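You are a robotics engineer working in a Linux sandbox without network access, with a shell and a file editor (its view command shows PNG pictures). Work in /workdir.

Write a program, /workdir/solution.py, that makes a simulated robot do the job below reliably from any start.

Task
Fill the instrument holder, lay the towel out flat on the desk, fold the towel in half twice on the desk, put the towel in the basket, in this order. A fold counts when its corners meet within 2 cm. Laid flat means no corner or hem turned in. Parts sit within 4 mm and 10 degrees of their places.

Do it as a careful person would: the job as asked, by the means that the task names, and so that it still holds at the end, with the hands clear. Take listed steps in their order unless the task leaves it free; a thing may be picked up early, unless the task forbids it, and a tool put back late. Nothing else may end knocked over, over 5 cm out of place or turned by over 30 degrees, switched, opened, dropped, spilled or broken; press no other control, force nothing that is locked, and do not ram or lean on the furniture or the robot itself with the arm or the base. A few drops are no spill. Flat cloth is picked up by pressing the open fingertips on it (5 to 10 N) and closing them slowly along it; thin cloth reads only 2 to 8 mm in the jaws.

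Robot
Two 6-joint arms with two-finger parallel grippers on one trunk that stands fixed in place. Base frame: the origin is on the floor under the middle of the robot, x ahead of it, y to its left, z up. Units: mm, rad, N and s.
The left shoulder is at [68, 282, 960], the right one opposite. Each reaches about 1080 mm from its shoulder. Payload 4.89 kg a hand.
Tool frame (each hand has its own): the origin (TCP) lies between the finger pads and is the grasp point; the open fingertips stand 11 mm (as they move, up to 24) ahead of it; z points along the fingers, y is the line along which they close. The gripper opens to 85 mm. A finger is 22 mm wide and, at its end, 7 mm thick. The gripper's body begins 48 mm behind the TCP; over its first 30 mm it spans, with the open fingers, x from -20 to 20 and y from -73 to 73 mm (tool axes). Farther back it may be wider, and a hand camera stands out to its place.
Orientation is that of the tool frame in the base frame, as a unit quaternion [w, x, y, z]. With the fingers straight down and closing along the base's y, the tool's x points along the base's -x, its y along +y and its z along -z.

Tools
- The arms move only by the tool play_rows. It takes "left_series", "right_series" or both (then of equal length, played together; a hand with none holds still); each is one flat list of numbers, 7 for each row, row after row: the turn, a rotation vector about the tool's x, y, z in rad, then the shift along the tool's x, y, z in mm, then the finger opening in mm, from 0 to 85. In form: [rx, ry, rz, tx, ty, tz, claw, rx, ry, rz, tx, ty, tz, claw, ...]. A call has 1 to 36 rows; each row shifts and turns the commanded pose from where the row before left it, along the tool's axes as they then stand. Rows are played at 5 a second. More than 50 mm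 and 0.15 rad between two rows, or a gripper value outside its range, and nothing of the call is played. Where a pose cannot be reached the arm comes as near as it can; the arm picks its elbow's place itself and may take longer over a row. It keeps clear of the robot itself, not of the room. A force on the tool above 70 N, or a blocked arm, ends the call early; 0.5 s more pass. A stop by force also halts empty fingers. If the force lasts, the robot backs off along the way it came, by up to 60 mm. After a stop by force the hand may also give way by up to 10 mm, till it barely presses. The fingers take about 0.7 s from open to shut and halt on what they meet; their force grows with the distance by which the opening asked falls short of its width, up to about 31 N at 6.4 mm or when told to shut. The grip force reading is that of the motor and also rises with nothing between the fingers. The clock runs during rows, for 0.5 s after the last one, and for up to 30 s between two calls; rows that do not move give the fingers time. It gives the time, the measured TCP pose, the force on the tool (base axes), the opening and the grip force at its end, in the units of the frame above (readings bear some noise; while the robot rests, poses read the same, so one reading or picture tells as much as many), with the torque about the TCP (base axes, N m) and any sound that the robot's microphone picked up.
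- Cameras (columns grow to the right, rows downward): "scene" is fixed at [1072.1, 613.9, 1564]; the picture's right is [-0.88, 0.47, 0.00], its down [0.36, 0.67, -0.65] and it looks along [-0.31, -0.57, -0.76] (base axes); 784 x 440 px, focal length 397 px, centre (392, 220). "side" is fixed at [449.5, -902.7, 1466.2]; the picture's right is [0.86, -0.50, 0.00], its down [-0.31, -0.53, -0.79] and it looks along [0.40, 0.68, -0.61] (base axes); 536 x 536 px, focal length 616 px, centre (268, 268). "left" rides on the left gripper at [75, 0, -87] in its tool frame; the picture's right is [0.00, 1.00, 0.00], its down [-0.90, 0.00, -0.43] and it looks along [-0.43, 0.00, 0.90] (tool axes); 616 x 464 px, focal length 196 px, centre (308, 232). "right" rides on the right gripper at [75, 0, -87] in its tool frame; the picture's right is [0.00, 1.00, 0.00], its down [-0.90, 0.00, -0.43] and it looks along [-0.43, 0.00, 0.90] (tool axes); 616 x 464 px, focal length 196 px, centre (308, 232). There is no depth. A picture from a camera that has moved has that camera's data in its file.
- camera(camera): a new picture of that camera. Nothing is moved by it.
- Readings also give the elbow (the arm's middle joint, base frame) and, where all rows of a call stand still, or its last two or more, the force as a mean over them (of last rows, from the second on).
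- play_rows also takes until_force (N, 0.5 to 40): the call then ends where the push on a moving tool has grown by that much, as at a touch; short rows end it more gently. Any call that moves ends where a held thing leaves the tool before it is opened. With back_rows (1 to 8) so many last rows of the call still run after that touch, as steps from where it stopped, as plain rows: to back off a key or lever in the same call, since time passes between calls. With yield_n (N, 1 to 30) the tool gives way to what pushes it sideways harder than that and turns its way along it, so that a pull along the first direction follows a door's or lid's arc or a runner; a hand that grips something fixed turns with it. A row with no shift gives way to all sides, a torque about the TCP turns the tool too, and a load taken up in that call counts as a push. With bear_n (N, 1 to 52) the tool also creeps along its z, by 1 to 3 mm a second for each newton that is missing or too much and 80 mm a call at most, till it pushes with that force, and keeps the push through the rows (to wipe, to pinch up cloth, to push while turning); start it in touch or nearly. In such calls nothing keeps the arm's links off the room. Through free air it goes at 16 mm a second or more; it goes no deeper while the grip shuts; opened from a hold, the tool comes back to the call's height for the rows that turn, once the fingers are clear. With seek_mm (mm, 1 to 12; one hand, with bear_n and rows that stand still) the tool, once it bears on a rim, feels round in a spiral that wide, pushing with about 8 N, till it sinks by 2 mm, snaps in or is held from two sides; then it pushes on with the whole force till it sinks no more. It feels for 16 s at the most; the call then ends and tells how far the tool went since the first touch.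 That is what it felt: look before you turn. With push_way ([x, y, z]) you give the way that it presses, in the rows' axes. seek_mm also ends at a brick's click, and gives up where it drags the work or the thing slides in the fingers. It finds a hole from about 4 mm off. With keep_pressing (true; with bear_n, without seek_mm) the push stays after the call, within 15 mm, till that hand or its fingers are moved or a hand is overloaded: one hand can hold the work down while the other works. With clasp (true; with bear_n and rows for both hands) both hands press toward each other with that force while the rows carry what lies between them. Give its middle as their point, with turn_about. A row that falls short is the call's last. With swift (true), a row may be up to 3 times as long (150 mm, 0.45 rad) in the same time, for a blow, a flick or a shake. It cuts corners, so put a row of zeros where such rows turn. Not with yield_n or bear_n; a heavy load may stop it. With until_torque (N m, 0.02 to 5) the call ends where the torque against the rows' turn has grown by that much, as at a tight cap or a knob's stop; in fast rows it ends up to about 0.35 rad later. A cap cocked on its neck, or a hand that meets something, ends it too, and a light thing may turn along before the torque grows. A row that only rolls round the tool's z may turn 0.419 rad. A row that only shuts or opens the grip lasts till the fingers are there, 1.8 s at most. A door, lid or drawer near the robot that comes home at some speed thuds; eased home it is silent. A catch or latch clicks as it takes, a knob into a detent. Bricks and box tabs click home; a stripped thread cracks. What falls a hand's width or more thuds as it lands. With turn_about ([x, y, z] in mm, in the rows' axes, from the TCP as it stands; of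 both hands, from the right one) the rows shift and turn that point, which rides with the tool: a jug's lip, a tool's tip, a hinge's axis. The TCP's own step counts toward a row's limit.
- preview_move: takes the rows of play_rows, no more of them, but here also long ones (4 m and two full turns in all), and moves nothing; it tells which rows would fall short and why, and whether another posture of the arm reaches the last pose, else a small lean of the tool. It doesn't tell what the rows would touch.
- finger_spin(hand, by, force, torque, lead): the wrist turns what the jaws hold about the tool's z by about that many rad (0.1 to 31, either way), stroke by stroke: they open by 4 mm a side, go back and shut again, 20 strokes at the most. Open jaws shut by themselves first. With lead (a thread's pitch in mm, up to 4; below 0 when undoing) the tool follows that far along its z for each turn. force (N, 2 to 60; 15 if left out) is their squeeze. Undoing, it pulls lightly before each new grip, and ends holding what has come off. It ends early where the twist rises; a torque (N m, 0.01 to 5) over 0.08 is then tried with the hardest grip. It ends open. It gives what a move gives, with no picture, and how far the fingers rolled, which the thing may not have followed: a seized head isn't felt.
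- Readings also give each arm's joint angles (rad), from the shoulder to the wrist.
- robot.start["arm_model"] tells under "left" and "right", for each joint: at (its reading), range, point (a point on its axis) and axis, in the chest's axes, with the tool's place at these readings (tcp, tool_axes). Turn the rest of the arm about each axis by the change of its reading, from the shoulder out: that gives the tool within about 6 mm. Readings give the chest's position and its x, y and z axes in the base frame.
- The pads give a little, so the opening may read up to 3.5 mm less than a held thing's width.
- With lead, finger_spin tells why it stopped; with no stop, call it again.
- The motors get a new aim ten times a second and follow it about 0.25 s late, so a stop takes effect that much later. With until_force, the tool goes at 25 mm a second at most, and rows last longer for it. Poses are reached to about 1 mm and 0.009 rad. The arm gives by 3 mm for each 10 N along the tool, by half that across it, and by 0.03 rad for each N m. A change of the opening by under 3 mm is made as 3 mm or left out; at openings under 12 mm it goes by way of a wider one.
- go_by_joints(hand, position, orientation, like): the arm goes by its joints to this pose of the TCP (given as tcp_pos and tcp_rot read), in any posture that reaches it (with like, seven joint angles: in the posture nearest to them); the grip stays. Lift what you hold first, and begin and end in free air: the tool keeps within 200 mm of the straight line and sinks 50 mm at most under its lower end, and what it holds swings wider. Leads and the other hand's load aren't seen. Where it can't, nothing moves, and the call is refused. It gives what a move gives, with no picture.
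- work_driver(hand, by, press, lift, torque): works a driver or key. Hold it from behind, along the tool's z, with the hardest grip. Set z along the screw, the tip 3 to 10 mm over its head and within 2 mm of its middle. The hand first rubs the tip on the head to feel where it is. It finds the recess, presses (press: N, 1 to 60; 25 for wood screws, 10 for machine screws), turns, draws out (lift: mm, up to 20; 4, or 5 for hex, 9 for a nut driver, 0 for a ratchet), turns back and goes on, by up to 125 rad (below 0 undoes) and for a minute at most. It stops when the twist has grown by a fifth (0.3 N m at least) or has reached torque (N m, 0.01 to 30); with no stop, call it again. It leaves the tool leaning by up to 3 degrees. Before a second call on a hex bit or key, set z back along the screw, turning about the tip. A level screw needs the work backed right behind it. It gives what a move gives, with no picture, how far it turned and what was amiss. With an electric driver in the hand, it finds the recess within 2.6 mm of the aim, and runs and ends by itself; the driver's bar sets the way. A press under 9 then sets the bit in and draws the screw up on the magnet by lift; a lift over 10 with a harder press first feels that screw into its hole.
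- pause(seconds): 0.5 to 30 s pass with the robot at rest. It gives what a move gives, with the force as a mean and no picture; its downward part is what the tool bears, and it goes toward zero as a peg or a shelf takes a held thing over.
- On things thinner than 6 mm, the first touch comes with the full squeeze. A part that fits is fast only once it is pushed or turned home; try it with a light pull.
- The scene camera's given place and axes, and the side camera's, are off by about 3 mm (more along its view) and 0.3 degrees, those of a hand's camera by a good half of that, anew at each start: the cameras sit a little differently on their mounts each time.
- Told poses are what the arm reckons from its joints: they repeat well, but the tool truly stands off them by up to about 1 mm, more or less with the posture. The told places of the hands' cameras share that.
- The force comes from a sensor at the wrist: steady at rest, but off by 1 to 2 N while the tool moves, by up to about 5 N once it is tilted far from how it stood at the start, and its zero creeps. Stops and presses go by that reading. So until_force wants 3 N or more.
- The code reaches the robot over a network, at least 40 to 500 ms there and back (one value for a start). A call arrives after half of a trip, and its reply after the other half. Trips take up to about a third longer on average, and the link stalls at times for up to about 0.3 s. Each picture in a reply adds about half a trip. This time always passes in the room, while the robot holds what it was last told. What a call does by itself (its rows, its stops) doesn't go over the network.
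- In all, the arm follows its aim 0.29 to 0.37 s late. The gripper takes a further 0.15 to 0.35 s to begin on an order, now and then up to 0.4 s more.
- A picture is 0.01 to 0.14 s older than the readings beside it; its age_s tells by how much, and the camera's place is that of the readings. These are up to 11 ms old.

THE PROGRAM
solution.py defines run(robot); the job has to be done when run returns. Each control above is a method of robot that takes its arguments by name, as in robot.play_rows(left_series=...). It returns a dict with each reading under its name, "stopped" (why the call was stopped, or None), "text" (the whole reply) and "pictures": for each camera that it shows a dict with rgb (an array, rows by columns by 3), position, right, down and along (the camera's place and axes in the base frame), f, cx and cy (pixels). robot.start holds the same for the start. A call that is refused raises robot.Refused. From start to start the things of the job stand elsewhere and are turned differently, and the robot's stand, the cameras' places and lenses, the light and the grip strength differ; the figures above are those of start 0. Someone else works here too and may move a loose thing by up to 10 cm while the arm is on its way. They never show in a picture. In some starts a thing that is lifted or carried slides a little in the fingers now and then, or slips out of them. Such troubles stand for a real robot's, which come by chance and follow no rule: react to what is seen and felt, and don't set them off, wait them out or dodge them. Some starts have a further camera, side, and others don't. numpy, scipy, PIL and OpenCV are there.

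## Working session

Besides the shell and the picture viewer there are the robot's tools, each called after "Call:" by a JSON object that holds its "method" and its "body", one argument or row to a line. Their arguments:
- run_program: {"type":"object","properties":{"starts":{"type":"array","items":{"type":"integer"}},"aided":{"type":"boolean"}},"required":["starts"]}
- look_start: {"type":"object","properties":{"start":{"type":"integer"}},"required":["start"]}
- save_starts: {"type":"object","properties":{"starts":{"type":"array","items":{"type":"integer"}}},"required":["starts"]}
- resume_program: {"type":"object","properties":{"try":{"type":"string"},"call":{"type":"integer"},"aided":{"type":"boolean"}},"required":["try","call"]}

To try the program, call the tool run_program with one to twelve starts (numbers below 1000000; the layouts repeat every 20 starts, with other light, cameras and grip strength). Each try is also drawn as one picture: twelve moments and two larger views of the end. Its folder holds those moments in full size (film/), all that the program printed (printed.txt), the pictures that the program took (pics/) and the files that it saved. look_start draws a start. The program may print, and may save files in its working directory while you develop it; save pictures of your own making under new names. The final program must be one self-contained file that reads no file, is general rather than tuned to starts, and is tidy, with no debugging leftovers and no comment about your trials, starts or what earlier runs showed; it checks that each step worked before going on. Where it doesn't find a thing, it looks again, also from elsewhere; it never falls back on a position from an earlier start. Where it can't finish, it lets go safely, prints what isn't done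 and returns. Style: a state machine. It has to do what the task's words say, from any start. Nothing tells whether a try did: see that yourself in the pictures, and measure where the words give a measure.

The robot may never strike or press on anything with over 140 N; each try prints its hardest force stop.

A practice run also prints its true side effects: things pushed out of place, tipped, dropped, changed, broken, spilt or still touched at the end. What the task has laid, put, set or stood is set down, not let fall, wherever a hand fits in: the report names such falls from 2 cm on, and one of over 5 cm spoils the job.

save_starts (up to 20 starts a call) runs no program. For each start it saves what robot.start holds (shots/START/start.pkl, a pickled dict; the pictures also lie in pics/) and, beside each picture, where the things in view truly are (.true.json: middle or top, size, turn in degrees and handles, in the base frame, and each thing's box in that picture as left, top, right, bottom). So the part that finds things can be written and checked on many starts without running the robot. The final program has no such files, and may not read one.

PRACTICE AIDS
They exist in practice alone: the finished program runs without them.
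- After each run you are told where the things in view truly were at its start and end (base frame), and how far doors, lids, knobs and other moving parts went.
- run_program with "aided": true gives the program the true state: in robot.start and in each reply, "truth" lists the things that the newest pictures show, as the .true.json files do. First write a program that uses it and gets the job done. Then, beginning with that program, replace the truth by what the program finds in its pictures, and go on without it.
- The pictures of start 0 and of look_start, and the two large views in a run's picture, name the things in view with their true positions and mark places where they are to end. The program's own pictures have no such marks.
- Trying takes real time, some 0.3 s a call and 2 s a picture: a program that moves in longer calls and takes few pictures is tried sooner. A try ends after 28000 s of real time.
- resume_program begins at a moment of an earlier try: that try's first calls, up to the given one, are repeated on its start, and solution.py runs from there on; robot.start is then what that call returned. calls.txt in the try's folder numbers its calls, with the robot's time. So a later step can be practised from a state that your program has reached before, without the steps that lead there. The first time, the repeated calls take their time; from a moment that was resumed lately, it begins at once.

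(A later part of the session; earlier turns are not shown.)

View /workdir/v/a.png

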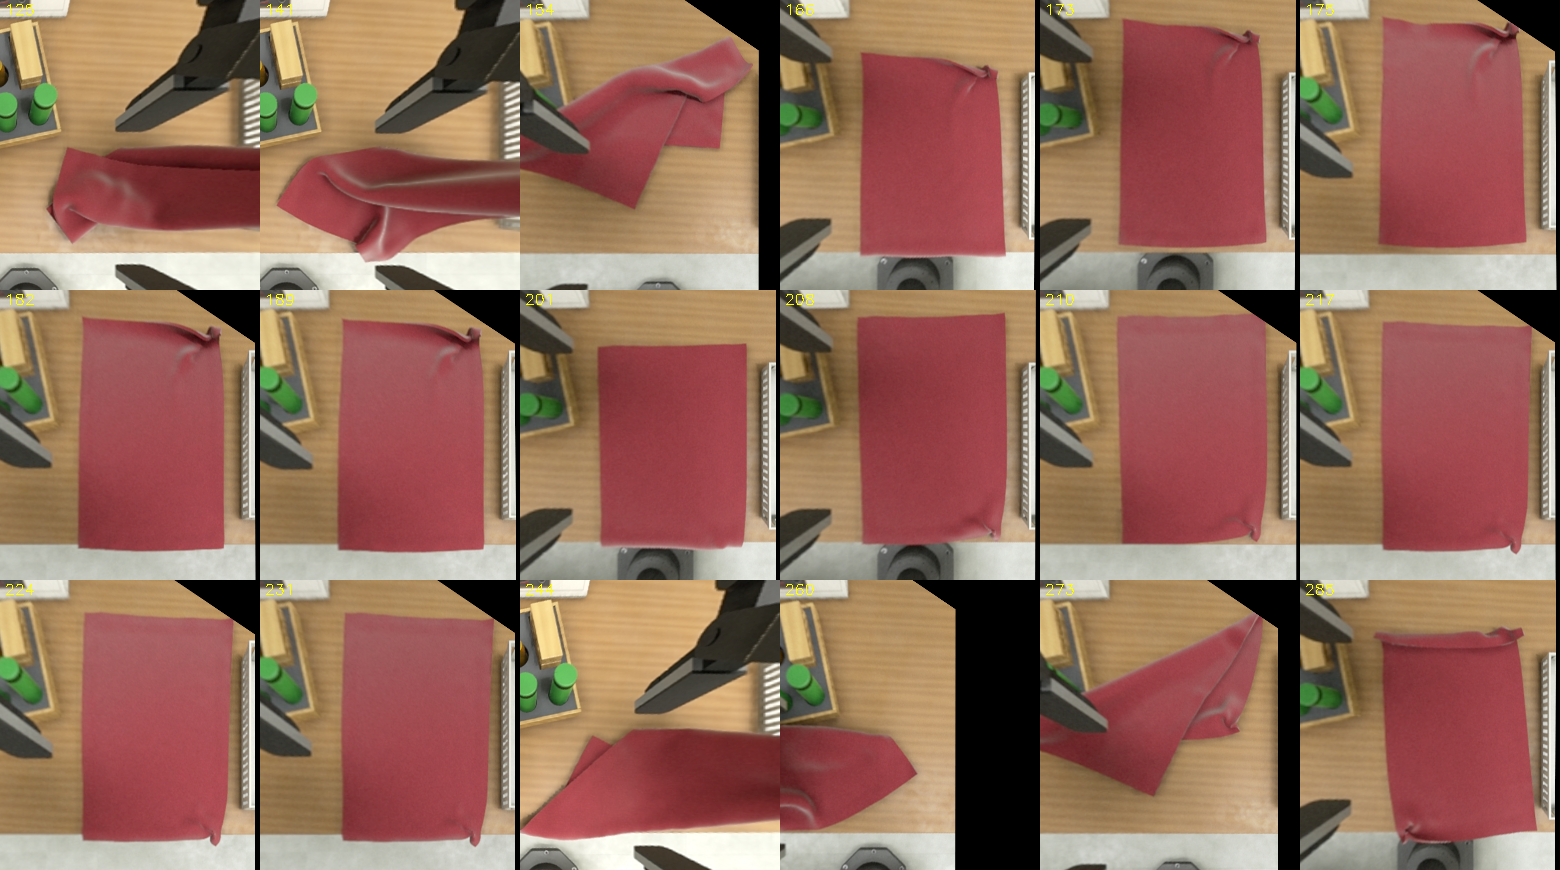

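```bash
cd /workdir; ls; ls dev | head -100; wc -l solution.py src/*.py; diff solution.py dev/solution_033.py && echo same; ls -d */033* 2>/dev/null | head -20
```

```text
dev
pics
runs
shots
solution.py
src
start0
v
base0.py
build.py
cal.pkl
common.py
crop.py
e1.py
e2.py
e26.py
e3.py
e4.py
e5.py
e6.py
ed.py
fin.py
fk.py
fo.py
geo.py
hook.py
idx.py
lay.py
lib.py
mont.py
pics.py
pics2.py
pin.py
raw.py
res.py
seq.py
solution_026.py
solution_033.py
sq.py
src_018
src_020
src_022
src_023
src_025
src_026
src_033
st.sh
stages.py
sub.py
t.py
t1.py
t2.py
t_aim.py
t_blk.py
t_box.py
t_cal.py
t_carry.py
t_cloth.py
t_col.py
t_dim.py
t_inhand2.py
t_lay.py
t_mock.py
t_parts.py
t_plan.py
t_reach.py
t_room.py
t_seam.py
  1893 solution.py
    22 src/00_head.py
   212 src/10_geometry.py
   141 src/20_view.py
   353 src/30_rigid.py
   109 src/35_cloth.py
   117 src/40_robot.py
   120 src/45_desk.py
   273 src/50_holder.py
   187 src/60_towel.py
   303 src/65_towel_states.py
    69 src/90_main.py
  3799 total
same
runs/033_start211
runs/033_start212
runs/033_start213
runs/033_start214
runs/033_start215
runs/033_start217
runs/033_start218
runs/033_start219
runs/033_start222
runs/033_start225
runs/033_start227
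runs/033_start236
```

```bash
cd /workdir; cat src/65_towel_states.py; cat src/90_main.py
```

```text
class TowelWork(TowelHands):
    """The states that spread the towel, fold it and put it in the basket."""

    def __init__(self, rig, desk):
        super().__init__(rig, desk)
        self.holding = "right"          # the hand that keeps its corner while the other takes a new one
        self.setbacks = self.tails = 0  # since the towel was last picked up
        self.folded = self.stowed = False

    def size(self):
        """Length along x and width along y at which the towel is taken next."""
        return {1: (Cloth.length, Cloth.width), 2: (Cloth.width, Cloth.length / 2),
                4: (Cloth.length / 2, Cloth.width / 2)}[self.layers]

    def find_basket(self, attempt):
        """State: find the basket, and with it the free strip of the desk."""
        rig, desk, views = self.rig, self.desk, []
        height, yaw = ((270, 0.0), (300, 0.3), (340, -0.4))[attempt % 3]
        rig.claw["right"] = OPEN
        for y in (-480, -330):
            rig.travel({"right": pose((830, y, desk.z + height), pointing(yaw))}, 0)
            views.append(rig.look("right"))
        desk.find_basket(views)
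        self.bounds = (footprint(desk.basket, box_outline(*Basket.size))[:, 1].max(),
                       footprint(desk.holder, box_outline(*Holder.size))[:, 1].min())
        self.lane, rig.space = min(np.mean(self.bounds), -90), Space(desk.things())
        # Overhangs are judged by the right camera, so it has to see the desk's edge where the left one does.
        above = self.tip("right", (desk.edge + 150 + 60 * yaw, self.lane - 100), height - 30)
        rig.travel({"right": above}, 0)
        view = rig.look("right")
        LOG("right camera off", spot_edge([view], desk.z) - desk.edge)  #DBG
        error = spot_edge([view], desk.z) - desk.edge
        rig.mount["right"] = inverse(view.told) @ shifted(view.camera, (-error, 0, 0))
        return "take corner"

    def take_corner(self, attempt):
        """State: the right hand pinches a likely corner, another at each attempt, or else the middle."""
        self.holding, self.setbacks, self.tails = "right", 0, 0
        cloth = self.overview()
        # A folded towel falls open only if it is taken by its top layer.
        corners = cloth.corners() if self.layers == 1 else []
        corners.sort(key=lambda corner: -corner.merit - dist(corner.place, cloth.middle) / 70)
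        first, middle = attempt % 3, Corner(cloth.middle, [towards(2.0), towards(3.0)], 0)
        self.pinch("right", corners[first:] + corners[:first] + [middle])
        return "take tail"

    def take_tail(self, _):
        """State: one hand hangs the towel up and trails it; the other pinches the end, a true corner."""
        self.layers, holding, free = 1, self.holding, OTHER[self.holding]
        rig, side, x = self.rig, SIDE[holding], self.desk.edge + 110
        self.tails += 1
        self.hang(holding, -170 * side)
        # Held near its middle, the towel hangs short and has to be trailed once more, lower.
        for way in ([(240, 160), (280, 210)], [(200, 420), (-60, 420), (-60, 300), (170, 60), (260, 60)]):
            rig.go(holding, *(self.bearing(holding, (x, y * side), height) for y, height in way), step=25)
            corners = self.corners_at(free, (x, -20 * side))
            corners.sort(key=lambda corner: side * corner.place[1])
            LOG("tail", [c.place.round().tolist() for c in corners])  #DBG
            if corners and side * corners[0].place[1] < 130:
                break
            rig.travel({free: self.aside(free, 520)}, 0)
        self.pinch(free, corners[:2])
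        return "lay diagonal"

    def change_hands(self, attempt):
        """State: the right hand takes the tail, so that the left one can give up its poor hold."""
        self.holding = "left"
        self.take_tail(attempt)
        self.holding = "right"
        return "take tail"

    def lay_diagonal(self, _):
        """State: drawn onto the desk by a diagonal, the towel shows its other two corners."""
        rig, edge = self.rig, self.desk.edge
        left = np.array([edge + 165, self.bounds[0] + 480])
        self.hoist((edge - 105, left[1] - 230), 460, 400)
        gap, fuller = self.stretch(538), max(SIDE, key=rig.width)
        if gap < 500 or rig.width(fuller) > 7:  # no clean pair of opposite corners
            self.holding = OTHER[fuller if rig.width(fuller) > 7 else self.holding]
            return "take tail" if self.tails < 5 else "set towel down"
        rig.move(self.pair((edge - 105, left[1] - 230), gap, 70), still=3)
        right = left + gap * towards(-1.12)
        rig.move({"left": self.bearing("left", (edge - 20, left[1]), 60),
                  "right": self.bearing("right", (edge - 20, left[1]) + gap * towards(-1.4), 60)},
                 {"left": self.bearing("left", left, 85), "right": self.bearing("right", right, 70)}, step=25)
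        rig.go("right", self.bearing("right", right + (-10, 25), 16), step=20)
        self.release(["right"], 40, (0, 0, 70))
        return "take neighbour"

    def take_neighbour(self, _):
        """State: the right hand takes the corner that makes a short side with the left hand's."""
        rig, edge, left = self.rig, self.desk.edge, self.fingers("left")
        for _ in range(2):
            corners = self.corners_at("right", (edge + 70, left[1] - 260))
            LOG("neighbour", [(c.place.round().tolist(), round(float(c.merit), 2), round(dist(c.place, left))) for c in corners])  #DBG
            next_to = [corner for corner in corners if corner.merit > 0.3 and corner.place[0] > edge + 3
                       and 190 < dist(corner.place, left) < 310]
            if next_to:
                self.pinch("right", next_to)
                return "lay flat"
            rig.go("left", shifted(rig.tool("left"), (15, 0, 45)), step=15, still=1)
        return "change hands"

    def lay_flat(self, _, turned=(0.8, -0.8)):
        """State: hang the towel by a short side and draw it over the desk's edge, which combs it out."""
        rig, edge, yaw = self.rig, self.desk.edge, self.yaw["left"] + turned[0]
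        self.hoist((edge - 105, self.lane), 228, 490, turned)
        gap = self.stretch(Cloth.width)
        end = min(self.farthest(self.lane + gap / 2, 0.5, yaw), edge + Cloth.length - 16)
        rig.move(self.pair((edge - 105, self.lane), gap, 70, turned), still=3)
        way = ((edge, 50), (end - 180, 50), (end - 120, 45), (end - 60, 32), (end, 14))
        rig.move(*(self.pair((x, self.lane), gap, height, turned) for x, height in way), step=25, still=2)
        self.release(SIDE, 28, (18, 0, 50))
        return "check flat"

    def turn_over(self, attempt):
        """State: clamp the near corners, which lie well, and lay the towel out anew from those."""
        corners = self.square_up()
        self.clamp({"left": corners[3, 1] - self.inset, "right": corners[0, 1] + self.inset})
        return self.lay_flat(attempt, turned=(0.0, 0.0))

    def check_flat(self, _):
        """State: slide the towel wholly onto the desk and see that it lies as a full rectangle."""
        edge = self.desk.edge
        for _ in range(5):
            cloth = self.overview()
            corners, missing, stray = cloth.quad()
            short = 2 * self.size() - dist(corners, np.roll(corners, -1, 0))
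            LOG("flat?", corners.round().tolist(), short, missing, stray, cloth.area / Cloth.length / Cloth.width)  #DBG
            if corners[:, 0].min() > edge - 4 and abs(short).max() < 16 and missing.max() < 8 and stray < 13:
                return "fold"
            if short[3] > 70 or cloth.area < 0.6 * Cloth.length * Cloth.width:
                break
            if corners[:, 0].min() > edge + 1 or short[[0, 2]].max() < 16 and corners[:, 0].min() > edge - 4:
                if abs(short[3]) < 30 and missing[[0, 3]].max() < 14:
                    return "turn over"
                break
            far, along = corners[1:3].mean(0), unit(corners[1:3].sum(0) - corners[[0, 3]].sum(0))
            shift = np.clip(edge + Cloth.length + 8 - far[0], 10, 70)
            reach = min(self.farthest(y + 110, 0.5) for y in (far[1], -abs(far[1]), self.lane))
            middle = far - along * max(far[0] + shift - reach, 40)
            self.slide([middle + 110 * side * across(along) for side in (1, -1)],
                       np.array([shift, self.lane - middle[1]]), -heading(along))
        raise Setback("the towel does not lie flat")

    def square_up(self):
        """Turn and slide the towel until its near hem overhangs the edge evenly; returns its corners."""
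        goal = np.array([self.desk.edge - self.overhangs[self.layers], self.lane])
        for attempt in range(7):
            corners = self.overview(goal[0] + 10).quad()[0]
            middle, sides = corners.mean(0), np.roll(corners, -1, 0) - corners
            LOG("square", corners.round().tolist(), GAPS())  #DBG
            along = max(sides[0] - sides[2], sides[1] - sides[3], key=np.linalg.norm)
            angle, hem = (0.6 - heading(along)) % np.pi - 0.6, corners[[3, 0]]
            if abs(angle) > 0.5:
                shift = self.turning_place(dist(corners, middle).max()) - middle
            elif abs(hem[:, 0] - goal[0]).max() < 3 + attempt / 2 and abs(middle[1] - goal[1]) < 30:
                return corners
            else:
                angle, middle = wrap(np.pi / 2 - heading(hem[0] - hem[1])), hem.mean(0) + 80 * unit(along)
                shift = goal - middle - turn(UP * angle)[:2, :2] @ (hem.mean(0) - middle)
            way = towards(np.pi / 2 - angle / 2) if abs(angle) > 0.5 else across(unit(along))
            radius = max([60] + [r for r in range(60, 130, 5) if outside(middle + r * way, corners) < -22])
            self.slide([middle + radius * way, middle - radius * way], shift, angle)
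        raise Setback("the towel does not slide into place")

    def turning_place(self, radius):
        """The spot nearest the lane's near end where a towel of this radius can turn freely."""
        grid = Grid.around((self.desk.edge + radius - 15, self.lane), 60, 5)
        room = np.min([outside(grid.xy, hull_of(thing)) for thing in self.desk.things()]
                      + [grid.xy[..., 0] - self.desk.edge + 25], 0)
        score = np.minimum(room, radius + 10) - 0.1 * dist(grid.xy, grid.xy.mean((0, 1)))
        return grid.xy.reshape(-1, 2)[score.argmax()]

    def fold(self, _):
        """State: clamp the near corners and lay them on the far ones."""
        rig, edge, (length, width) = self.rig, self.desk.edge, self.size()
        corners = self.square_up()
        near = {"left": corners[3], "right": corners[0]}
        self.clamp({hand: near[hand][1] - self.inset * side for hand, side in SIDE.items()})
        # A corner lands beyond the fingers by what they took of it.  The second fold draws the outer
        # layer back against the inner one, and both folds allow for that.
        lead = (-3, -6) if self.layers == 1 else (-1, 4)
        bite = {hand: np.subtract((edge - near[hand][0], 0), lead) for hand in SIDE}
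        gap, y = self.gap(), corners[[0, 3], 1].mean()

        def stance(xy, height, lean=0.0, skew=0.0):
            return self.pair(xy, gap, height, lean=lean, skew=skew)

        def landing():
            """The middle between the fingertips, and their skew, that bring the corners together."""
            far = {hand: self.outline(hand).tip((1, side)) for hand, side in SIDE.items()}
            LOG("far", far)  #DBG
            if abs(dist(far["left"], far["right"]) - width) > 35:
                raise Setback("the far corners are not in view")
            left, right = (far[hand] - bite[hand] for hand in SIDE)
            return (left + right) / 2, heading(left - right) - np.pi / 2

        # Drawing back first brings the far hem within the reach of upright fingers.
        far_x = min(self.farthest(y + gap / 2, 0.03) + 10, edge + length - 30)
        back, radius = 1.2 * (edge + length - 18 - far_x), length / 2 - 18
        rig.move(stance((edge - 10, y), 25, 0.9), stance((edge - 0.55 * back, y), max(0.83 * back, 30), 0.6),
                 stance((far_x - length / 2 - 0.3 * radius, y), 0.88 * radius, 0.2),
                 stance((far_x - length / 2 + 0.1 * radius, y), 0.93 * radius), step=25, still=2)
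        goal, skew = landing()
        rig.move(*(stance(goal - short * radius * towards(skew), 6 * self.layers + high * radius, 0, skew)
                   for short, high in ((0.62, 0.75), (0.38, 0.52), (0.2, 0.28))), step=20, still=2)
        goal, skew = landing()
        rig.move(stance(goal, 8 + 6 * self.layers, 0, skew), step=12, still=2)
        LOG("release at", goal, skew, bite, rig.where("left"), rig.where("right"))  #DBG
        self.release(SIDE, 10 + 6 * self.layers, (10, 0, 70))
        self.layers *= 2
        return "check fold"

    def is_folded(self, cloth):
        """Corners that miss each other make the outline too large; a hem turned in makes it too small."""
        excess = np.sort(cv2.minAreaRect(np.float32(cloth.outline))[1]) - np.sort(self.size())
        LOG("excess", excess, cloth.area / np.prod(self.size()))  #DBG
        allowed = (12 if self.layers == 2 else 9.5, 16.5)
        return (excess < allowed).all() and cloth.area > 0.88 * np.prod(self.size())

    def check_fold(self, _):
        """State: see that the corners meet."""
        cloth = self.overview()
        LOG("folded?", self.layers, cloth.quad()[0].round().tolist(), "GAP", GAPS())  #DBG
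        if not self.is_folded(cloth):
            raise Setback("the corners do not meet")
        self.folded = self.layers == 4
        return "put in basket" if self.folded else "fold"

    def put_in_basket(self, _):
        """State: clamp all four corners at once and lay the towel into the basket, its far end first."""
        rig, desk, (length, width) = self.rig, self.desk, self.size()
        inset = 36  # farther from the corners, these droop and land turned under
        y = self.square_up()[3, 1] - inset
        LOG("before basket GAP", GAPS())  #DBG
        self.clamp({"right": y})
        free, end, side = length - self.overhangs[4], 27 - length / 2, width / 2 - inset

        def over(x, y, height, lean=0.0):
            spot, yaw = apply(desk.basket, (x, y, 0)), heading(desk.basket[:, 0])
            return self.tip("right", spot, Basket.floor + height, yaw + np.pi / 2, lean, yaw)

        rise = [self.tip("right", (desk.edge + x, y), height, lean=lean)
                for x, height, lean in ((5, 35, 0.7), (70, 130, 0.4), (150, free + 90, 0))]
        rig.go("right", *rise, step=25)
        rig.go("right", over(0, 0, free + 90), step=25, still=3)
        self.keeps("right")
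        desk.find_basket([rig.look("right")])
        rig.space = Space(desk.things())
        # Nearly level jaws bend the stack one way and the floor the other, so that its layers land evenly.
        rig.go("right", over(end + free - 34, 0.45 * side, free + 90, 1.15), step=25, still=3)
        rig.go("right", over(end + free - 34, 0.45 * side, free, 1.15),
               over(end + 0.45 * free, 0.6 * side, 0.65 * free, 1.15),
               over(end + 0.15 * free, 0.8 * side, 0.31 * free, 1.05),
               over(end, side, 20, 0.48), step=15, still=2)
        self.release(["right"], 34, (-22, 0, 70))
        return "check basket"

    def check_basket(self, _):
        """State: see that the towel lies inside the basket, still folded."""
        rig, desk = self.rig, self.desk
        rig.claw["right"] = OPEN
        rig.travel({"right": self.tip("right", desk.basket[:2, 3] + (0, 60), 220)}, 0)
        view = rig.look("right")
        desk.find_basket([view])
        cloth, rim = Cloth(view, desk.z + 17), footprint(desk.basket, box_outline(*Basket.size))
        LOG("basket?", cloth.quad()[0].round().tolist(), "GAP", GAPS())  #DBG
        if outside(cloth.outline, rim).max() > 0 or not self.is_folded(cloth):
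            raise Setback("the towel does not lie folded in the basket")
        self.stowed, rig.space = True, Space([])
        return "check holder"

    def review(self, _):
        """State: the holder is filled; see to the towel or, once that is put away, lift the hands clear."""
        if not self.stowed:
            return "find basket"
        self.rig.travel({hand: self.aside(hand) for hand in SIDE}, self.desk.z + 240)
        return "done"

    def free_hands(self):
        """Open the empty hands and lift them clear; tells whether one still holds the towel."""
        for hand in SIDE:
            if self.rig.holds(hand):
                self.holding = hand
            else:
                self.release([hand], max(self.rig.width(hand), 30), (0, 0, 60))
        return self.rig.holds(self.holding)

    def let_go(self, _):
        """State: set the towel down on the desk if a hand holds it, so as to start afresh."""
        if self.free_hands():
            hand, edge = self.holding, self.desk.edge
            self.hang(hand, self.lane)
            self.rig.go(hand, self.bearing(hand, (edge + 150, self.lane), 300),
                        self.bearing(hand, (edge + 330, self.lane), 30), step=25)
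            self.release([hand], 40, (0, 0, 120))
        return "find basket"

    def recover(self, _):
        """State: go on from a hold that is left, unless that has failed before."""
        self.setbacks, self.folded = self.setbacks + 1, False
        return "take tail" if self.setbacks == 1 and self.free_hands() else "set towel down"
# -------------------------------------------------------------------- the state machine

class Job:
    """Runs the states in turn; a setback leads to a state that frees the hands and looks again."""

    def __init__(self, robot):
        rig = Rig(robot)
        robot.rig = self.rig = rig  #DBG
        self.troubles = (Setback, robot.Refused)
        self.desk = desk = Desk(rig)
        self.holder = holder = HolderWork(rig, desk)
        self.towel = towel = TowelWork(rig, desk)
        # name: (action, state after a setback, visits allowed)
        self.states = {
            "survey": (desk.survey, "survey", 4),
            "pick part": (holder.pick, "set part down", 24),
            "place part": (holder.place, "put part aside", 16),
            "put part aside": (holder.put_aside, "set part down", 16),
            "set part down": (holder.let_go, "set part down", 16),
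            "check holder": (holder.check, "check holder", 12),
            "review": (towel.review, "review", 4),
            "find basket": (towel.find_basket, "find basket", 30),
            "take corner": (towel.take_corner, "recover towel", 20),
            "take tail": (towel.take_tail, "recover towel", 40),
            "lay diagonal": (towel.lay_diagonal, "recover towel", 40),
            "take neighbour": (towel.take_neighbour, "recover towel", 24),
            "change hands": (towel.change_hands, "recover towel", 24),
            "lay flat": (towel.lay_flat, "recover towel", 14),
            "turn over": (towel.turn_over, "recover towel", 14),
            "check flat": (towel.check_flat, "recover towel", 28),
            "fold": (towel.fold, "recover towel", 12),
            "check fold": (towel.check_fold, "recover towel", 12),
            "put in basket": (towel.put_in_basket, "recover towel", 4),
            "check basket": (towel.check_basket, "recover towel", 4),
            "recover towel": (towel.recover, "recover towel", 40),
            "set towel down": (towel.let_go, "set towel down", 30),
        }

    def run(self, state="survey"):
        visits = dict.fromkeys(self.states, 0)
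        while state != "done":
            action, retreat, allowed = self.states[state]
            if self.rig.reading['clock'] > LIMIT: return  #DBG
            if visits[state] == allowed:
                return self.give_up(state)
            LOG("STATE", state, visits[state], self.rig.reading["clock"])  #DBG
            visits[state] += 1
            try:
                state = action(visits[state] - 1)
            except self.troubles as trouble:
                print("%s: %s" % (state, trouble))
                state = retreat
        print("Done: the holder is filled and the folded towel lies in the basket.")

    def give_up(self, state):
        towel = self.towel
        steps = {"fill the holder": len(self.desk.filled) == len(Holder.kinds),
                 "lay the towel flat and fold it twice": towel.folded,
                 "put the towel in the basket": towel.stowed, "check it all once more": False}
        try:
            (self.holder if towel.lane is None or towel.stowed else towel).let_go(0)
        except self.troubles as trouble:
            print("letting go: %s" % trouble)
        undone = "; ".join(step for step, done in steps.items() if not done)
        print("Gave up at '%s'. Not done: %s." % (state, undone))


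def run(robot):
    Job(robot).run()
```

```bash
cd /workdir; cat dev/stages.py; cat src/60_towel.py; cat src/35_cloth.py
```

```text
"""stages.py dirs: flat / fold 1 / fold 2 / basket from the right camera of unaided tries"""
exec(open('/workdir/dev/lib.py').read())
from PIL import Image
def U(f):
    p=json.load(open(f[:-3]+'json')); p['rgb']=np.array(Image.open(f).convert('RGB')); v=View(p)
    cam=pose((75,0,-87),np.array([[0,1,0],unit([-.9,0,-.43]),unit([-.43,0,.9])]).T)
    v=View(p,np.eye(4),v.told@inverse(cam),85); v.bgr=np.ascontiguousarray(p['rgb'][:,:,::-1]); v.n=os.path.basename(f)[:3]; return v
def top(v,b,step,z):
    g=Grid(b[:2],b[2:],step); im=np.ascontiguousarray(sample(v.bgr,v.project(at(g.xy,z)))[::-1,::-1]); return np.uint8(255*(im/255)**0.75)
if __name__=='__main__':
  ims=[];lab=[]
  for d in sys.argv[1:]:
    vs=[]
    for f in sorted(glob.glob(d+'/pics/*_right.png'))[1:]:
        v=U(f)
        try: c=Cloth(v,745)
        except Setback: continue
        v.c=c; v.a=c.area/450/298
        if v.position[2]>1050 and c.sure.mean()>.9: vs.append(v)
    flat=[i for i,v in enumerate(vs) if v.a>.93 and v.position[0]>700 and v.c.quad()[0][:,0].min()>586][-1]
    one=next(i for i in range(flat,len(vs)) if vs[i].a<.65); two=next(i for i in range(one,len(vs)) if vs[i].a<.36)
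    out=[]
    for i,z,r in ((flat,744,250),(one,747,210),(two,753,170),(-1,757,170)):
        v=vs[i]; c=Cloth(v,z); m=c.middle; w=r*.8
        im=top(v,(m[0]-r,m[1]-w,m[0]+r,m[1]+w),r/125,z); ims.append(cv2.resize(im,(200,250))); lab.append(d[-3:]+' '+v.n)
        out.append('%dx%d'%tuple(np.sort(cv2.minAreaRect(np.float32(c.outline))[1])))
    q=Cloth(vs[flat],744).quad(); print(d[-3:],*out,'missing',q[1].round(),'stray %.0f'%q[2],'min x %.0f'%q[0][:,0].min())
  mont(ims,8,'/workdir/v/a.png',lab)
# --------------------------------------------------------------------- handling the towel

class TowelHands:
    """What the hands can do with cloth: look at it, pinch, hang, stretch, slide and clamp it."""
    overhangs = {1: 13.0, 2: 19.0, 4: 20.0}  # of a hem of so many layers that is to be clamped
    inset = 22.0                             # of the clamping fingers from the hem's ends

    def __init__(self, rig, desk):
        self.rig, self.desk = rig, desk
        self.bounds = self.lane = None  # y of the sides and middle of the strip between basket and holder
        self.yaw = {}  # at which each hand's corner opens towards the other hand
        self.layers = 1

    def tip(self, hand, xy, height, yaw=None, lean=0.0, lean_to=0.0):
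        """The pose with the shut fingertips at this place; by default the camera is on the outside."""
        point = at(xy, self.desk.z + height)
        way = pointing(-SIDE[hand] * np.pi / 2 if yaw is None else yaw, lean, lean_to)
        return self.rig.arms[hand].leaned(pose(point, way) @ pose(-fingertip(0) * UP), 8, pivot=point)

    def bearing(self, hand, xy, height, turned=0.0, lean=0.0):
        """The like pose for a hand that holds a corner."""
        return self.tip(hand, xy, height, self.yaw[hand] + turned, lean)

    def pair(self, xy, gap, height, turned=(0.0, 0.0), lean=0.0, skew=0.0):
        """Such poses for both hands, side by side, with the middle between them at xy."""
        half = gap / 2 * across(towards(skew))
        return {hand: self.bearing(hand, xy + side * half, height, own + skew, lean)
                for (hand, side), own in zip(SIDE.items(), turned)}

    def fingers(self, hand):
        return apply(self.rig.tool(hand), fingertip(0) * UP)

    def gap(self):
        return np.linalg.norm(self.fingers("left") - self.fingers("right"))

    def farthest(self, y, lean, yaw=None):
        """The x up to which the left hand has room on the desk and need not lean more than this."""
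        for x in np.arange(self.desk.edge + 150, 1100, 5):
            goal = self.tip("left", (x + 5, y), 10, yaw)
            if goal[2, 2] > -np.cos(lean) or self.rig.room("left", [goal]) < -3:
                break
        return x

    def aside(self, hand, by=340):
        y = np.clip(self.lane + by * SIDE[hand], -500, 400)
        return self.tip(hand, (self.desk.edge + 90, y), 240)

    def outline(self, hand):
        other = self.rig.tool(OTHER[hand])
        fingers = [apply(other, piece) for piece in gripper_pieces(5) if other[2, 3] < self.desk.z + 250]
        return Cloth(self.rig.look(hand), self.desk.z + 1 + 3 * self.layers, self.desk.things() + fingers)

    def overview(self, x=None):
        """The towel's whole outline from above; looks from elsewhere if part of it is out of view."""
        middle, cloth = np.array([x or self.desk.edge + 140 + 85 / self.layers, self.lane]), None
        self.rig.claw["right"] = OPEN
        for height, elsewhere in ((255, -300), (300, 150), (360, 0)):
            above = self.tip("right", middle + (0, 30), height)
            self.rig.travel({"left": self.aside("left"), "right": above}, self.desk.z + 150)
            try:
                cloth = self.outline("right")
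            except Setback:
                middle[1] = self.lane + elsewhere
                continue
            if cloth.sure.mean() > 0.9:
                break
            middle = np.clip(cloth.middle, (700, -450), (850, 50))
        if cloth is None:
            raise Setback("the towel is not on the desk")
        return cloth

    def corners_at(self, hand, xy):
        """The towel's corners as this hand sees them from close above a place."""
        self.rig.claw[hand] = OPEN
        self.rig.travel({hand: self.tip(hand, xy, 195)}, self.desk.z + 150)
        return self.outline(hand).corners()

    def pinch_poses(self, hand, corners):
        """Poses for pinching across these corners where the open fingers have room on the desk."""
        rig = self.rig
        rig.claw[hand] = 54.0
        for corner, flip in itertools.product(corners, (0.0, np.pi)):
            yaw = wrap(heading(corner.inward) + flip)
            goal = self.tip(hand, corner.place + 17 * corner.inward, 0, yaw)
            on_desk = apply(goal, [(0, -28, 20), (0, 28, 20)])[:, 0].min() > self.desk.edge - 4
            handy = rig.arms[hand].reaches(goal, 4) and goal[2, 2] < -0.85 and -2.7 < SIDE[hand] * yaw < 0.9
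            if on_desk and handy and rig.room(hand, [goal]) > 3:
                LOG("corner", hand, corner.place, corner.merit, np.degrees(heading(corner.inward)), flip)  #DBG
                yield corner, goal, flip - SIDE[hand] * np.pi / 2

    def pinch(self, hand, corners):
        """Press the open fingertips on the first corner that they can take, and shut them along it."""
        rig = self.rig
        corner, goal, self.yaw[hand] = next(self.pinch_poses(hand, corners), (None, None, 0.0))
        if corner is None:
            raise Setback("the %s hand cannot get at the towel" % hand)
        for deeper in (0.0, 12.0):  # the very tip hangs best, but cloth bunches more surely farther in
            spot = shifted(goal, at(deeper * corner.inward, 0.0))
            rig.claw[hand] = 54 + deeper
            rig.travel({hand: shifted(spot, 45 * UP)}, self.desk.z + 150)
            rig.go(hand, shifted(spot, -20 * UP), step=5, until_force=4)
            rig.jaws([hand], 0.0, rows=5, still=2, bear_n=6)
            LOG("pinched", hand, rig.width(hand), rig.where(hand))  #DBG
            if rig.holds(hand):
                return
        raise Setback("the %s hand pinched no cloth" % hand)

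    def keeps(self, *hands):
        for hand in hands:
            if not self.rig.holds(hand):
                raise Setback("the towel slipped out of the %s hand" % hand)

    def hang(self, hand, y):
        """Free the other hand, and lift the towel until it hangs over the desk from this one."""
        rig, free, x = self.rig, OTHER[hand], self.desk.edge + 110
        if rig.holds(free):
            left, right = (max(self.fingers(one)[1], self.bounds[0] + 20) for one in SIDE)
            rig.travel(self.pair((x - 40, (left + right) / 2), max(0.8 * (left - right), 230), 25),
                       self.desk.z + 120)
            self.keeps(hand)
            self.release([free], 40, (0, 0, 70))
        rig.travel({free: self.aside(free, 520)}, self.desk.z + 150)
        start, middle = rig.tool(hand), self.lane + 60 * SIDE[hand]
        rig.go(hand, shifted(start, at(0.3 * ((x + 60, self.lane) - start[:2, 3]), 150)))
        rig.travel({hand: self.bearing(hand, (x + 50, middle), 330)}, 0, still=0)
        rig.go(hand, self.bearing(hand, (x, middle), 560), self.bearing(hand, (x, y), 560), step=30, still=4)
        self.keeps(hand)

    def hoist(self, xy, gap, height, turned=(0.0, 0.0)):
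        """Lift the towel with both hands until it hangs slack between them."""
        rig, hung = self.rig, self.pair(xy, min(self.gap() - 30, gap), height, turned)
        rig.move({hand: at_height(blend(rig.tool(hand), hung[hand], 0.1), self.desk.z + 220)
                  for hand in SIDE}, step=30)
        self.keeps(*SIDE)
        rig.travel(hung, self.desk.z + height, still=4)

    def stretch(self, most):
        """Part the hands until the cloth between them is taut; returns their gap."""
        rig, way = self.rig, np.array([0, most - self.gap(), 0]) / 2
        rig.move({hand: shifted(rig.tool(hand), side * way) for hand, side in SIDE.items()},
                 step=3, until_force=4)
        LOG("spread", self.gap(), rig.force("left"), rig.force("right"), rig.width("left"), rig.width("right"))  #DBG
        self.keeps(*SIDE)
        return self.gap()

    def slide(self, spots, shift, angle):
        """Press on the towel at a left and a right spot, shift it, and turn it about their middle."""
        rig, middle = self.rig, np.mean(spots, 0)
        lean = 0.2 * ramp(dist(*spots), 220, 160)  # keeps the wrists apart

        def stance(moved, turned, height):
            ways = [turn(UP * turned)[:2, :2] @ (spot - middle) for spot in spots]
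            return {hand: self.tip(hand, middle + moved * shift + way, height,
                                   -side * np.pi / 2 + turned - angle / 2, lean, heading(-way))
                    for (hand, side), way in zip(SIDE.items(), ways)}

        low = 4 + 3.5 * self.layers
        rig.claw.update(left=6.0, right=6.0)
        rig.travel(stance(0, 0, 70), self.desk.z + 150, still=0)
        rig.move(stance(0, 0, low), step=20)
        rig.jaws(SIDE, 6.0, rows=3, bear_n=6)
        sunk = {hand: rig.where(hand) - goal[:3, 3] for hand, goal in stance(0, 0, low).items()}
        shares = np.linspace(0, 1, 7) if abs(angle) > 0.5 else [1]
        rig.move(*({hand: shifted(goal, sunk[hand]) for hand, goal in stance(1, share * angle, low).items()}
                   for share in shares), step=10, still=1, bear_n=6)
        rig.move({hand: shifted(rig.tool(hand), 40 * UP) for hand in SIDE}, step=20)

    def clamp(self, places):
        """Take the hem that overhangs the desk's edge between the pads, each hand at its y."""
        rig = self.rig
        goals = {hand: self.tip(hand, (self.desk.edge - 1, y), 2.5 + 1.5 * self.layers, lean=1.05)
                 for hand, y in places.items()}
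        self.yaw = {hand: -side * np.pi / 2 for hand, side in SIDE.items()}
        rig.claw.update(dict.fromkeys(places, 52.0 + 5 * self.layers))
        rig.travel({hand: shifted(goal, (-45, 0, 70)) for hand, goal in goals.items()}, 0, still=0)
        rig.move({hand: shifted(goal, (-35, 0, 0)) for hand, goal in goals.items()}, goals, step=25, still=1)
        rig.jaws(places, 0.0, rows=2, still=1)
        LOG("clamped", self.layers, [rig.width(hand) for hand in places])  #DBG
        if not all(1.8 < rig.width(hand) / self.layers < 4 for hand in places):
            raise Setback("the hem does not lie flat in the jaws")

    def release(self, hands, opening, away):
        """Open a little, so that the cloth tips the way the hands leave; then open wide."""
        rig, rows = self.rig, ((0.2, 0), (0.35, 12), (0.45, 24), (0.55, 36), (0.75, 36), (1, 36))
        rig.jaws(hands, opening, still=1)
        rig.play({hand: [(shifted(rig.tool(hand), np.multiply(away, share)), min(opening + more, OPEN))
                         for share, more in rows] for hand in hands})
# ------------------------------------------------------------------ the towel in pictures

class Corner:
    """A tip of the towel's outline.  'merit' is high for a clean, square corner of one layer."""

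    def __init__(self, place, edges, merit):
        self.place, self.edges, self.merit = place, edges, merit
        self.inward = unit(edges[0] + edges[1])


def fit_line(points):
    """A point of the best line through the points, and its direction from first to last."""
    middle = points.mean(0)
    way = np.linalg.svd(points - middle, full_matrices=False)[2][0]
    return middle, way if way @ (points[-1] - points[0]) > 0 else -way


def crossing(first, second):
    (a, u), (b, v) = first, second
    return a + u * ((b - a) @ across(v)) / (u @ across(v) or 1e-6)


class Cloth:
    """The towel's outline in one picture, laid on the level z."""
    length, width = 450.0, 298.0
    spacing = 2.0

    def __init__(self, view, z, hidden=()):
        """hidden: corner points of things that may hide the towel, or be taken for it."""
        self.view, self.z = view, z
        self.free = view.free.copy()
        for thing in hidden:
            self.free *= 1 - view.shadow(thing, grow=2)
        red = view.colour("towel") * self.free
        _, labels, stats, _ = cv2.connectedComponentsWithStats(
            cv2.morphologyEx(np.uint8(red > 0.5), cv2.MORPH_OPEN, np.ones((3, 3))))
        if len(stats) < 2 or stats[1:, 4].max() < 500:
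            raise Setback("the towel is not in view")
        near = ndimage.binary_dilation(labels == 1 + stats[1:, 4].argmax(), iterations=3)
        fine = cv2.resize(red * near, None, fx=3, fy=3, interpolation=cv2.INTER_LINEAR)
        contours = cv2.findContours(np.uint8(fine > 0.5), cv2.RETR_EXTERNAL, cv2.CHAIN_APPROX_NONE)[0]
        points = view.on_plane((max(contours, key=len)[:, 0] - 1) / 3, z)[:, :2].clip(-2500, 2500)
        points = ndimage.gaussian_filter1d(points, 1.5, axis=0, mode="wrap")
        self.area = (across(points) * np.roll(points, -1, 0)).sum() / 2
        if self.area < 0:
            self.area, points = -self.area, points[::-1]
        run = np.r_[0, np.cumsum(dist(points[1:], points[:-1]))]
        marks = np.arange(0, run[-1], self.spacing)
        self.outline = np.stack([np.interp(marks, run, values) for values in points.T], 1)
        self.sure = sample(cv2.erode(self.free, np.ones((7, 7)), borderValue=0),
                           view.project(at(self.outline, z))) > 0.5
        moments = cv2.moments(np.float32(self.outline))
        self.middle = np.array([moments["m10"], moments["m01"]]) / moments["m00"]

    def stretch(self, index, first, last):
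        """Indices of the outline from 'first' to 'last' mm after the given point."""
        return (index + np.linspace(first, last, 1 + int(abs(last - first) / self.spacing))
                / self.spacing).round().astype(int) % len(self.outline)

    def roughness(self, place, edges):
        """How much the shading varies just inside a corner: folds and other layers show."""
        steps = np.arange(7.0, 44.0, 3.0)
        inside = [place + a * edges[0] + b * edges[1] for a in steps for b in steps if a + b < 54]
        return np.std(sample(self.view.light, self.view.project(at(inside, self.z))))

    def corners(self):
        """The tips of the outline, the most corner-like first."""
        shift = int(22 / self.spacing)
        before, after = (unit(np.roll(self.outline, way * shift, 0) - self.outline) for way in (1, -1))
        angle = np.arctan2((across(after) * before).sum(1), (after * before).sum(1)) % (2 * np.pi)
        sharpest = ndimage.minimum_filter1d(angle, 2 * shift + 1, mode="wrap")
        found = []
        for index in np.flatnonzero((angle == sharpest) & (angle < 2.45)):
            if not self.sure[self.stretch(index, -20, 20)].all():
                continue
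            lines = [fit_line(self.outline[self.stretch(index, 6 * way, 30 * way)]) for way in (-1, 1)]
            place, edges = crossing(*lines), [way for _, way in lines]
            blunt = dist(self.outline, place).min()
            straight = []
            for way, (point, edge) in zip((-1, 1), lines):
                off = abs((self.outline[self.stretch(index, 0, 120 * way)] - point) @ across(edge))
                run = np.arange(len(off)) * self.spacing
                straight.append(run[(run > 8) & (off > 2.5 + 0.12 * run)].min(initial=120))
            merit = (ramp(abs(np.arccos(edges[0] @ edges[1]) - 1.53), 0.85, 0.15)
                     * ramp(blunt, 14, 4) * ramp(min(straight), 0, 60)
                     * (0.3 + 0.7 * ramp(self.roughness(place, edges), 0.22, 0.05)))
            found.append(Corner(place if blunt < 5 else self.outline[index], edges, merit))
        return sorted(found, key=lambda corner: -corner.merit)

    def tip(self, outward):
        """The corner that lies farthest this way; blur rounds it off a little in the picture."""
        return self.outline[(self.outline @ outward - 1e4 * ~self.sure).argmax()] + 1.5 * unit(outward)

    def quad(self):
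        """Four corners, anticlockwise from the near right one, and how far the outline strays.

        Returns the corners, how much of each is missing, and the largest bulge or dent of a side.
        """
        box = hull_of(cv2.boxPoints(cv2.minAreaRect(np.float32(self.outline))).astype(float))
        outward = unit(unit(box - np.roll(box, 1, 0)) + unit(box - np.roll(box, -1, 0)))
        outward = np.roll(outward, -outward.sum(1).argmin(), 0)
        tips = (self.outline @ outward.T).argmax(0)
        corners = np.array([
            crossing(*(fit_line(self.outline[self.stretch(index, 16 * way, 90 * way)]) for way in (-1, 1)))
            for index in tips])
        missing = np.array([dist(self.outline, corner).min() for corner in corners])
        astray = dist(corners, self.outline[tips]) > 45  # the sides are too ragged to tell where they meet
        corners[astray], missing[astray] = self.outline[tips[astray]], 45
        return corners, missing, abs(outside(self.outline, corners)).max()
```

```bash
cd /workdir; python3 dev/stages.py runs/033_start211 runs/033_start212 runs/033_start213 runs/033_start214; ls runs/033_start211; cat dev/e26.py; cat dev/hook.py
```

```text
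211 296x465 230x303 151x235 151x235 missing [1. 2. 2. 3.] stray 9 min x 605
212 297x464 228x302 150x232 153x231 missing [1. 2. 4. 2.] stray 9 min x 594
213 299x465 230x303 149x236 152x238 missing [1. 3. 4. 4.] stray 8 min x 592
214 295x462 228x299 146x235 151x232 missing [1. 2. 4. 1.] stray 9 min x 599
calls.txt
film
film.png
pics
printed.txt
solution.py
def run(robot):
    SPY.append(Spy(robot)); job = Job(SPY[0]); self, rig, desk = job.towel, job.rig, job.desk
    rig.claw["right"] = 0.0; self.layers = 4; desk.basket = upright((790, -470), 740, 0); length, width = self.size(); inset = 36
    free, end, side = length - self.overhangs[4], 27 - length / 2, width / 2 - inset
    def over(x, y, height, lean=0.0, turned=0.0):
        return self.tip("right", apply(desk.basket, (x, y, 0)), Basket.floor + height, np.pi / 2 + turned, lean, 0.0)
    def see(): rig.look("right"); rig.robot.camera(camera="scene")
    first, *legs = WAY(free, end, side)
    rig.go("right", over(*first), step=25, still=3); see()
    for leg in legs:
        rig.go("right", *(over(*one) for one in leg), step=15, still=2); see()
    self.release(["right"], 34, (-22, 0, 70))
    rig.claw["right"] = OPEN
    rig.travel({"right": self.tip("right", desk.basket[:2, 3] + (0, 60), 220)}, 0); rig.look("right")

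# ======================= dev hook (not in the final file)
import os, pickle, builtins, time, traceback
np.set_printoptions(precision=1, suppress=True, linewidth=200)
START = int(os.getcwd().split("start")[-1].split("_")[0].split("/")[0]) if "start" in os.getcwd() else -1
def LOG(*a):
    with open("log.txt", "a") as f: builtins.print(*[round(float(x), 2) if isinstance(x, (float, np.floating)) else x for x in a], file=f)
_print = builtins.print
def print(*a):
    LOG("PRINT", *a)
class Spy:
    def __init__(s, robot):
        s.r, s.Refused, s.n, s.calls, s.truth = robot, robot.Refused, 0, 0, {}
        s.start = dict(robot.start)
        if "arm_model" not in s.start: s.start["arm_model"] = ARM_MODEL
        s.last = s.start; s.note(s.start); s.rig = None; s.t0 = time.time()
    def note(s, r):
        names = {}
        for t in r.get("truth") or []: names.setdefault(t["name"], []).append(t)
        s.truth.update(names); s.fresh = names
    def __getattr__(s, name):
        def call(**kw):
            r = getattr(s.r, name)(**kw); s.calls += 1
            if "left_tcp_pos" in r: s.last = r
            hands = [h for h in SIDE if h + "_series" in kw] or list(SIDE)
            opts = {k: v for k, v in kw.items() if "series" not in k}
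            LOG("  #%d %s t=%.1f rt=%d" % (s.calls, name[:5], r.get("clock", -1), time.time() - s.t0), len(kw.get(hands[0] + "_series", [])) // 7, opts or "",
                *["%s %s F%s w%s" % (h[0].upper(), r[h + "_tcp_pos"], r.get(h + "_mean force", r[h + "_force"]), r[h + "_grip_width"]) for h in hands if h + "_tcp_pos" in r], r["stopped"] or "")
            with open("texts.txt", "a") as f: f.write("#%d %s\n" % (s.calls, r["text"]))
            return r
        return call
    def camera(s, camera):
        r = s.r.camera(camera=camera); s.n += 1; s.calls += 1; s.note(r)
        p = dict(r["pictures"][camera]); p["truth"] = r.get("truth"); p["cam"] = camera
        p["state"] = {k: v for k, v in s.last.items() if k not in ("pictures", "text", "truth", "arm_model")}
        if s.rig and camera in SIDE:
            tool = s.rig.tool(camera)
            p["position"] = apply(tool, s.rig.eye.setdefault(camera, apply(inverse(tool), p["position"]))); p["mount"] = s.rig.mount[camera]
        pickle.dump(p, open("s%03d_%s.pkl" % (s.n, camera), "wb"))
        LOG("  #%d snap s%03d_%s" % (s.calls, s.n, camera), *[(t["own_corners"], t["lies_open"], t["top_z"]) for t in r.get("truth") or [] if t["name"] == "towel" and SHOW_TOWEL])
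        return r
SHOW_TOWEL = True
SPY = []
def ERR(kind, place):
    ts = SPY[0].fresh.get(kind.name) if SPY else None
    if not ts: return None
    c = apply(place, [0, 0, ts[0]["size"][2] / 2]); t = min(ts, key=lambda t: dist(t["centre"], c))
    return np.r_[c - t["centre"], 0 if len(kind.turns) > 2 else (np.degrees(heading(place[:, 0])) - t["yaw"] + 90) % 180 - 90, t["tilt"]]
def GAPS():
    t = SPY[0].fresh.get("towel")
    if not t: return None
    C = np.array(t[0]["own_corners"]); d = sorted((round(float(np.linalg.norm(a - b))), round(float(dist(a, b)))) for a, b in itertools.combinations(C, 2))
    return [x for x in d if x[0] < 100], C.astype(int).tolist()
TOPPLE = {}
LIMIT, TOWEL_ONLY, FORCE, AFTER = 1e9, (), (), 1e9
def run(robot):
    SPY.append(Spy(robot)); job = Job(SPY[0]); state = "survey"
    try:
        if START % 20 in TOWEL_ONLY:
            t = SPY[0].truth["instrument holder"][0]; d = job.desk
            d.edge, d.holder, state = 593.0, upright(t["centre"], 740, np.radians(t["yaw"])), "find basket"
            find = job.towel.find_basket
            def f(n):
                s = find(n); job.towel.lane = -135; return s
            job.states[state] = (f,) + job.states[state][1:]
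        check = job.towel.check_basket
        def g(n):
            global LIMIT
            LIMIT = min(LIMIT, job.rig.reading["clock"] + AFTER); s = check(n)
            if START in FORCE and n == 0: raise Setback("forced")
            return s
        job.states["check basket"] = (g,) + job.states["check basket"][1:]
        h = job.holder; done = []; place = h.place; fetches = h.fetches
        def p(n):
            mode = TOPPLE.get(START)
            if mode and h.kind.name == mode[0] and not done:
                done.append(1)
                if mode[1] is None:
                    h.carry(h.over_pocket(h.depth + 14)); raise Setback("forced aside")
                T = pose(at(job.desk.free_spot(job.rig.where("left")), 800), h.rest) @ inverse(h.held); h.carry(T)
                T = pose(T[:3, 3], turn(-0.85 * T[:3, 1] * np.sign(T[0, 0]) * -1) @ T[:3, :3]); job.rig.go("left", T)
                return "set part down"
            return place(n)
        def f2(part, space):
            mode = TOPPLE.get(START); once = mode and mode[1] and len(done) == 1 and part.place[2, 2] < 0.7
            if once: done.append(2)
            return [(s + (100 if once and abs(g.width - mode[1]) < 5 else 0), g) for s, g in fetches(part, space)]
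        h.fetches = f2; job.states["place part"] = (p,) + job.states["place part"][1:]
        job.run(state)
    except Exception: print(traceback.format_exc()[-700:])
def CLOSE(w, corners):
    w.rig.claw.update(left=OPEN, right=OPEN)
    w.rig.travel({h: w.tip(h, corners[i] + (-10, 0), 110) for h, i in (("left", 2), ("right", 1))}, 0)
    for h in SIDE: w.rig.look(h); LOG("close")
def PEEK(w):
    w.rig.robot.camera(camera="scene"); LOG("peek")
```

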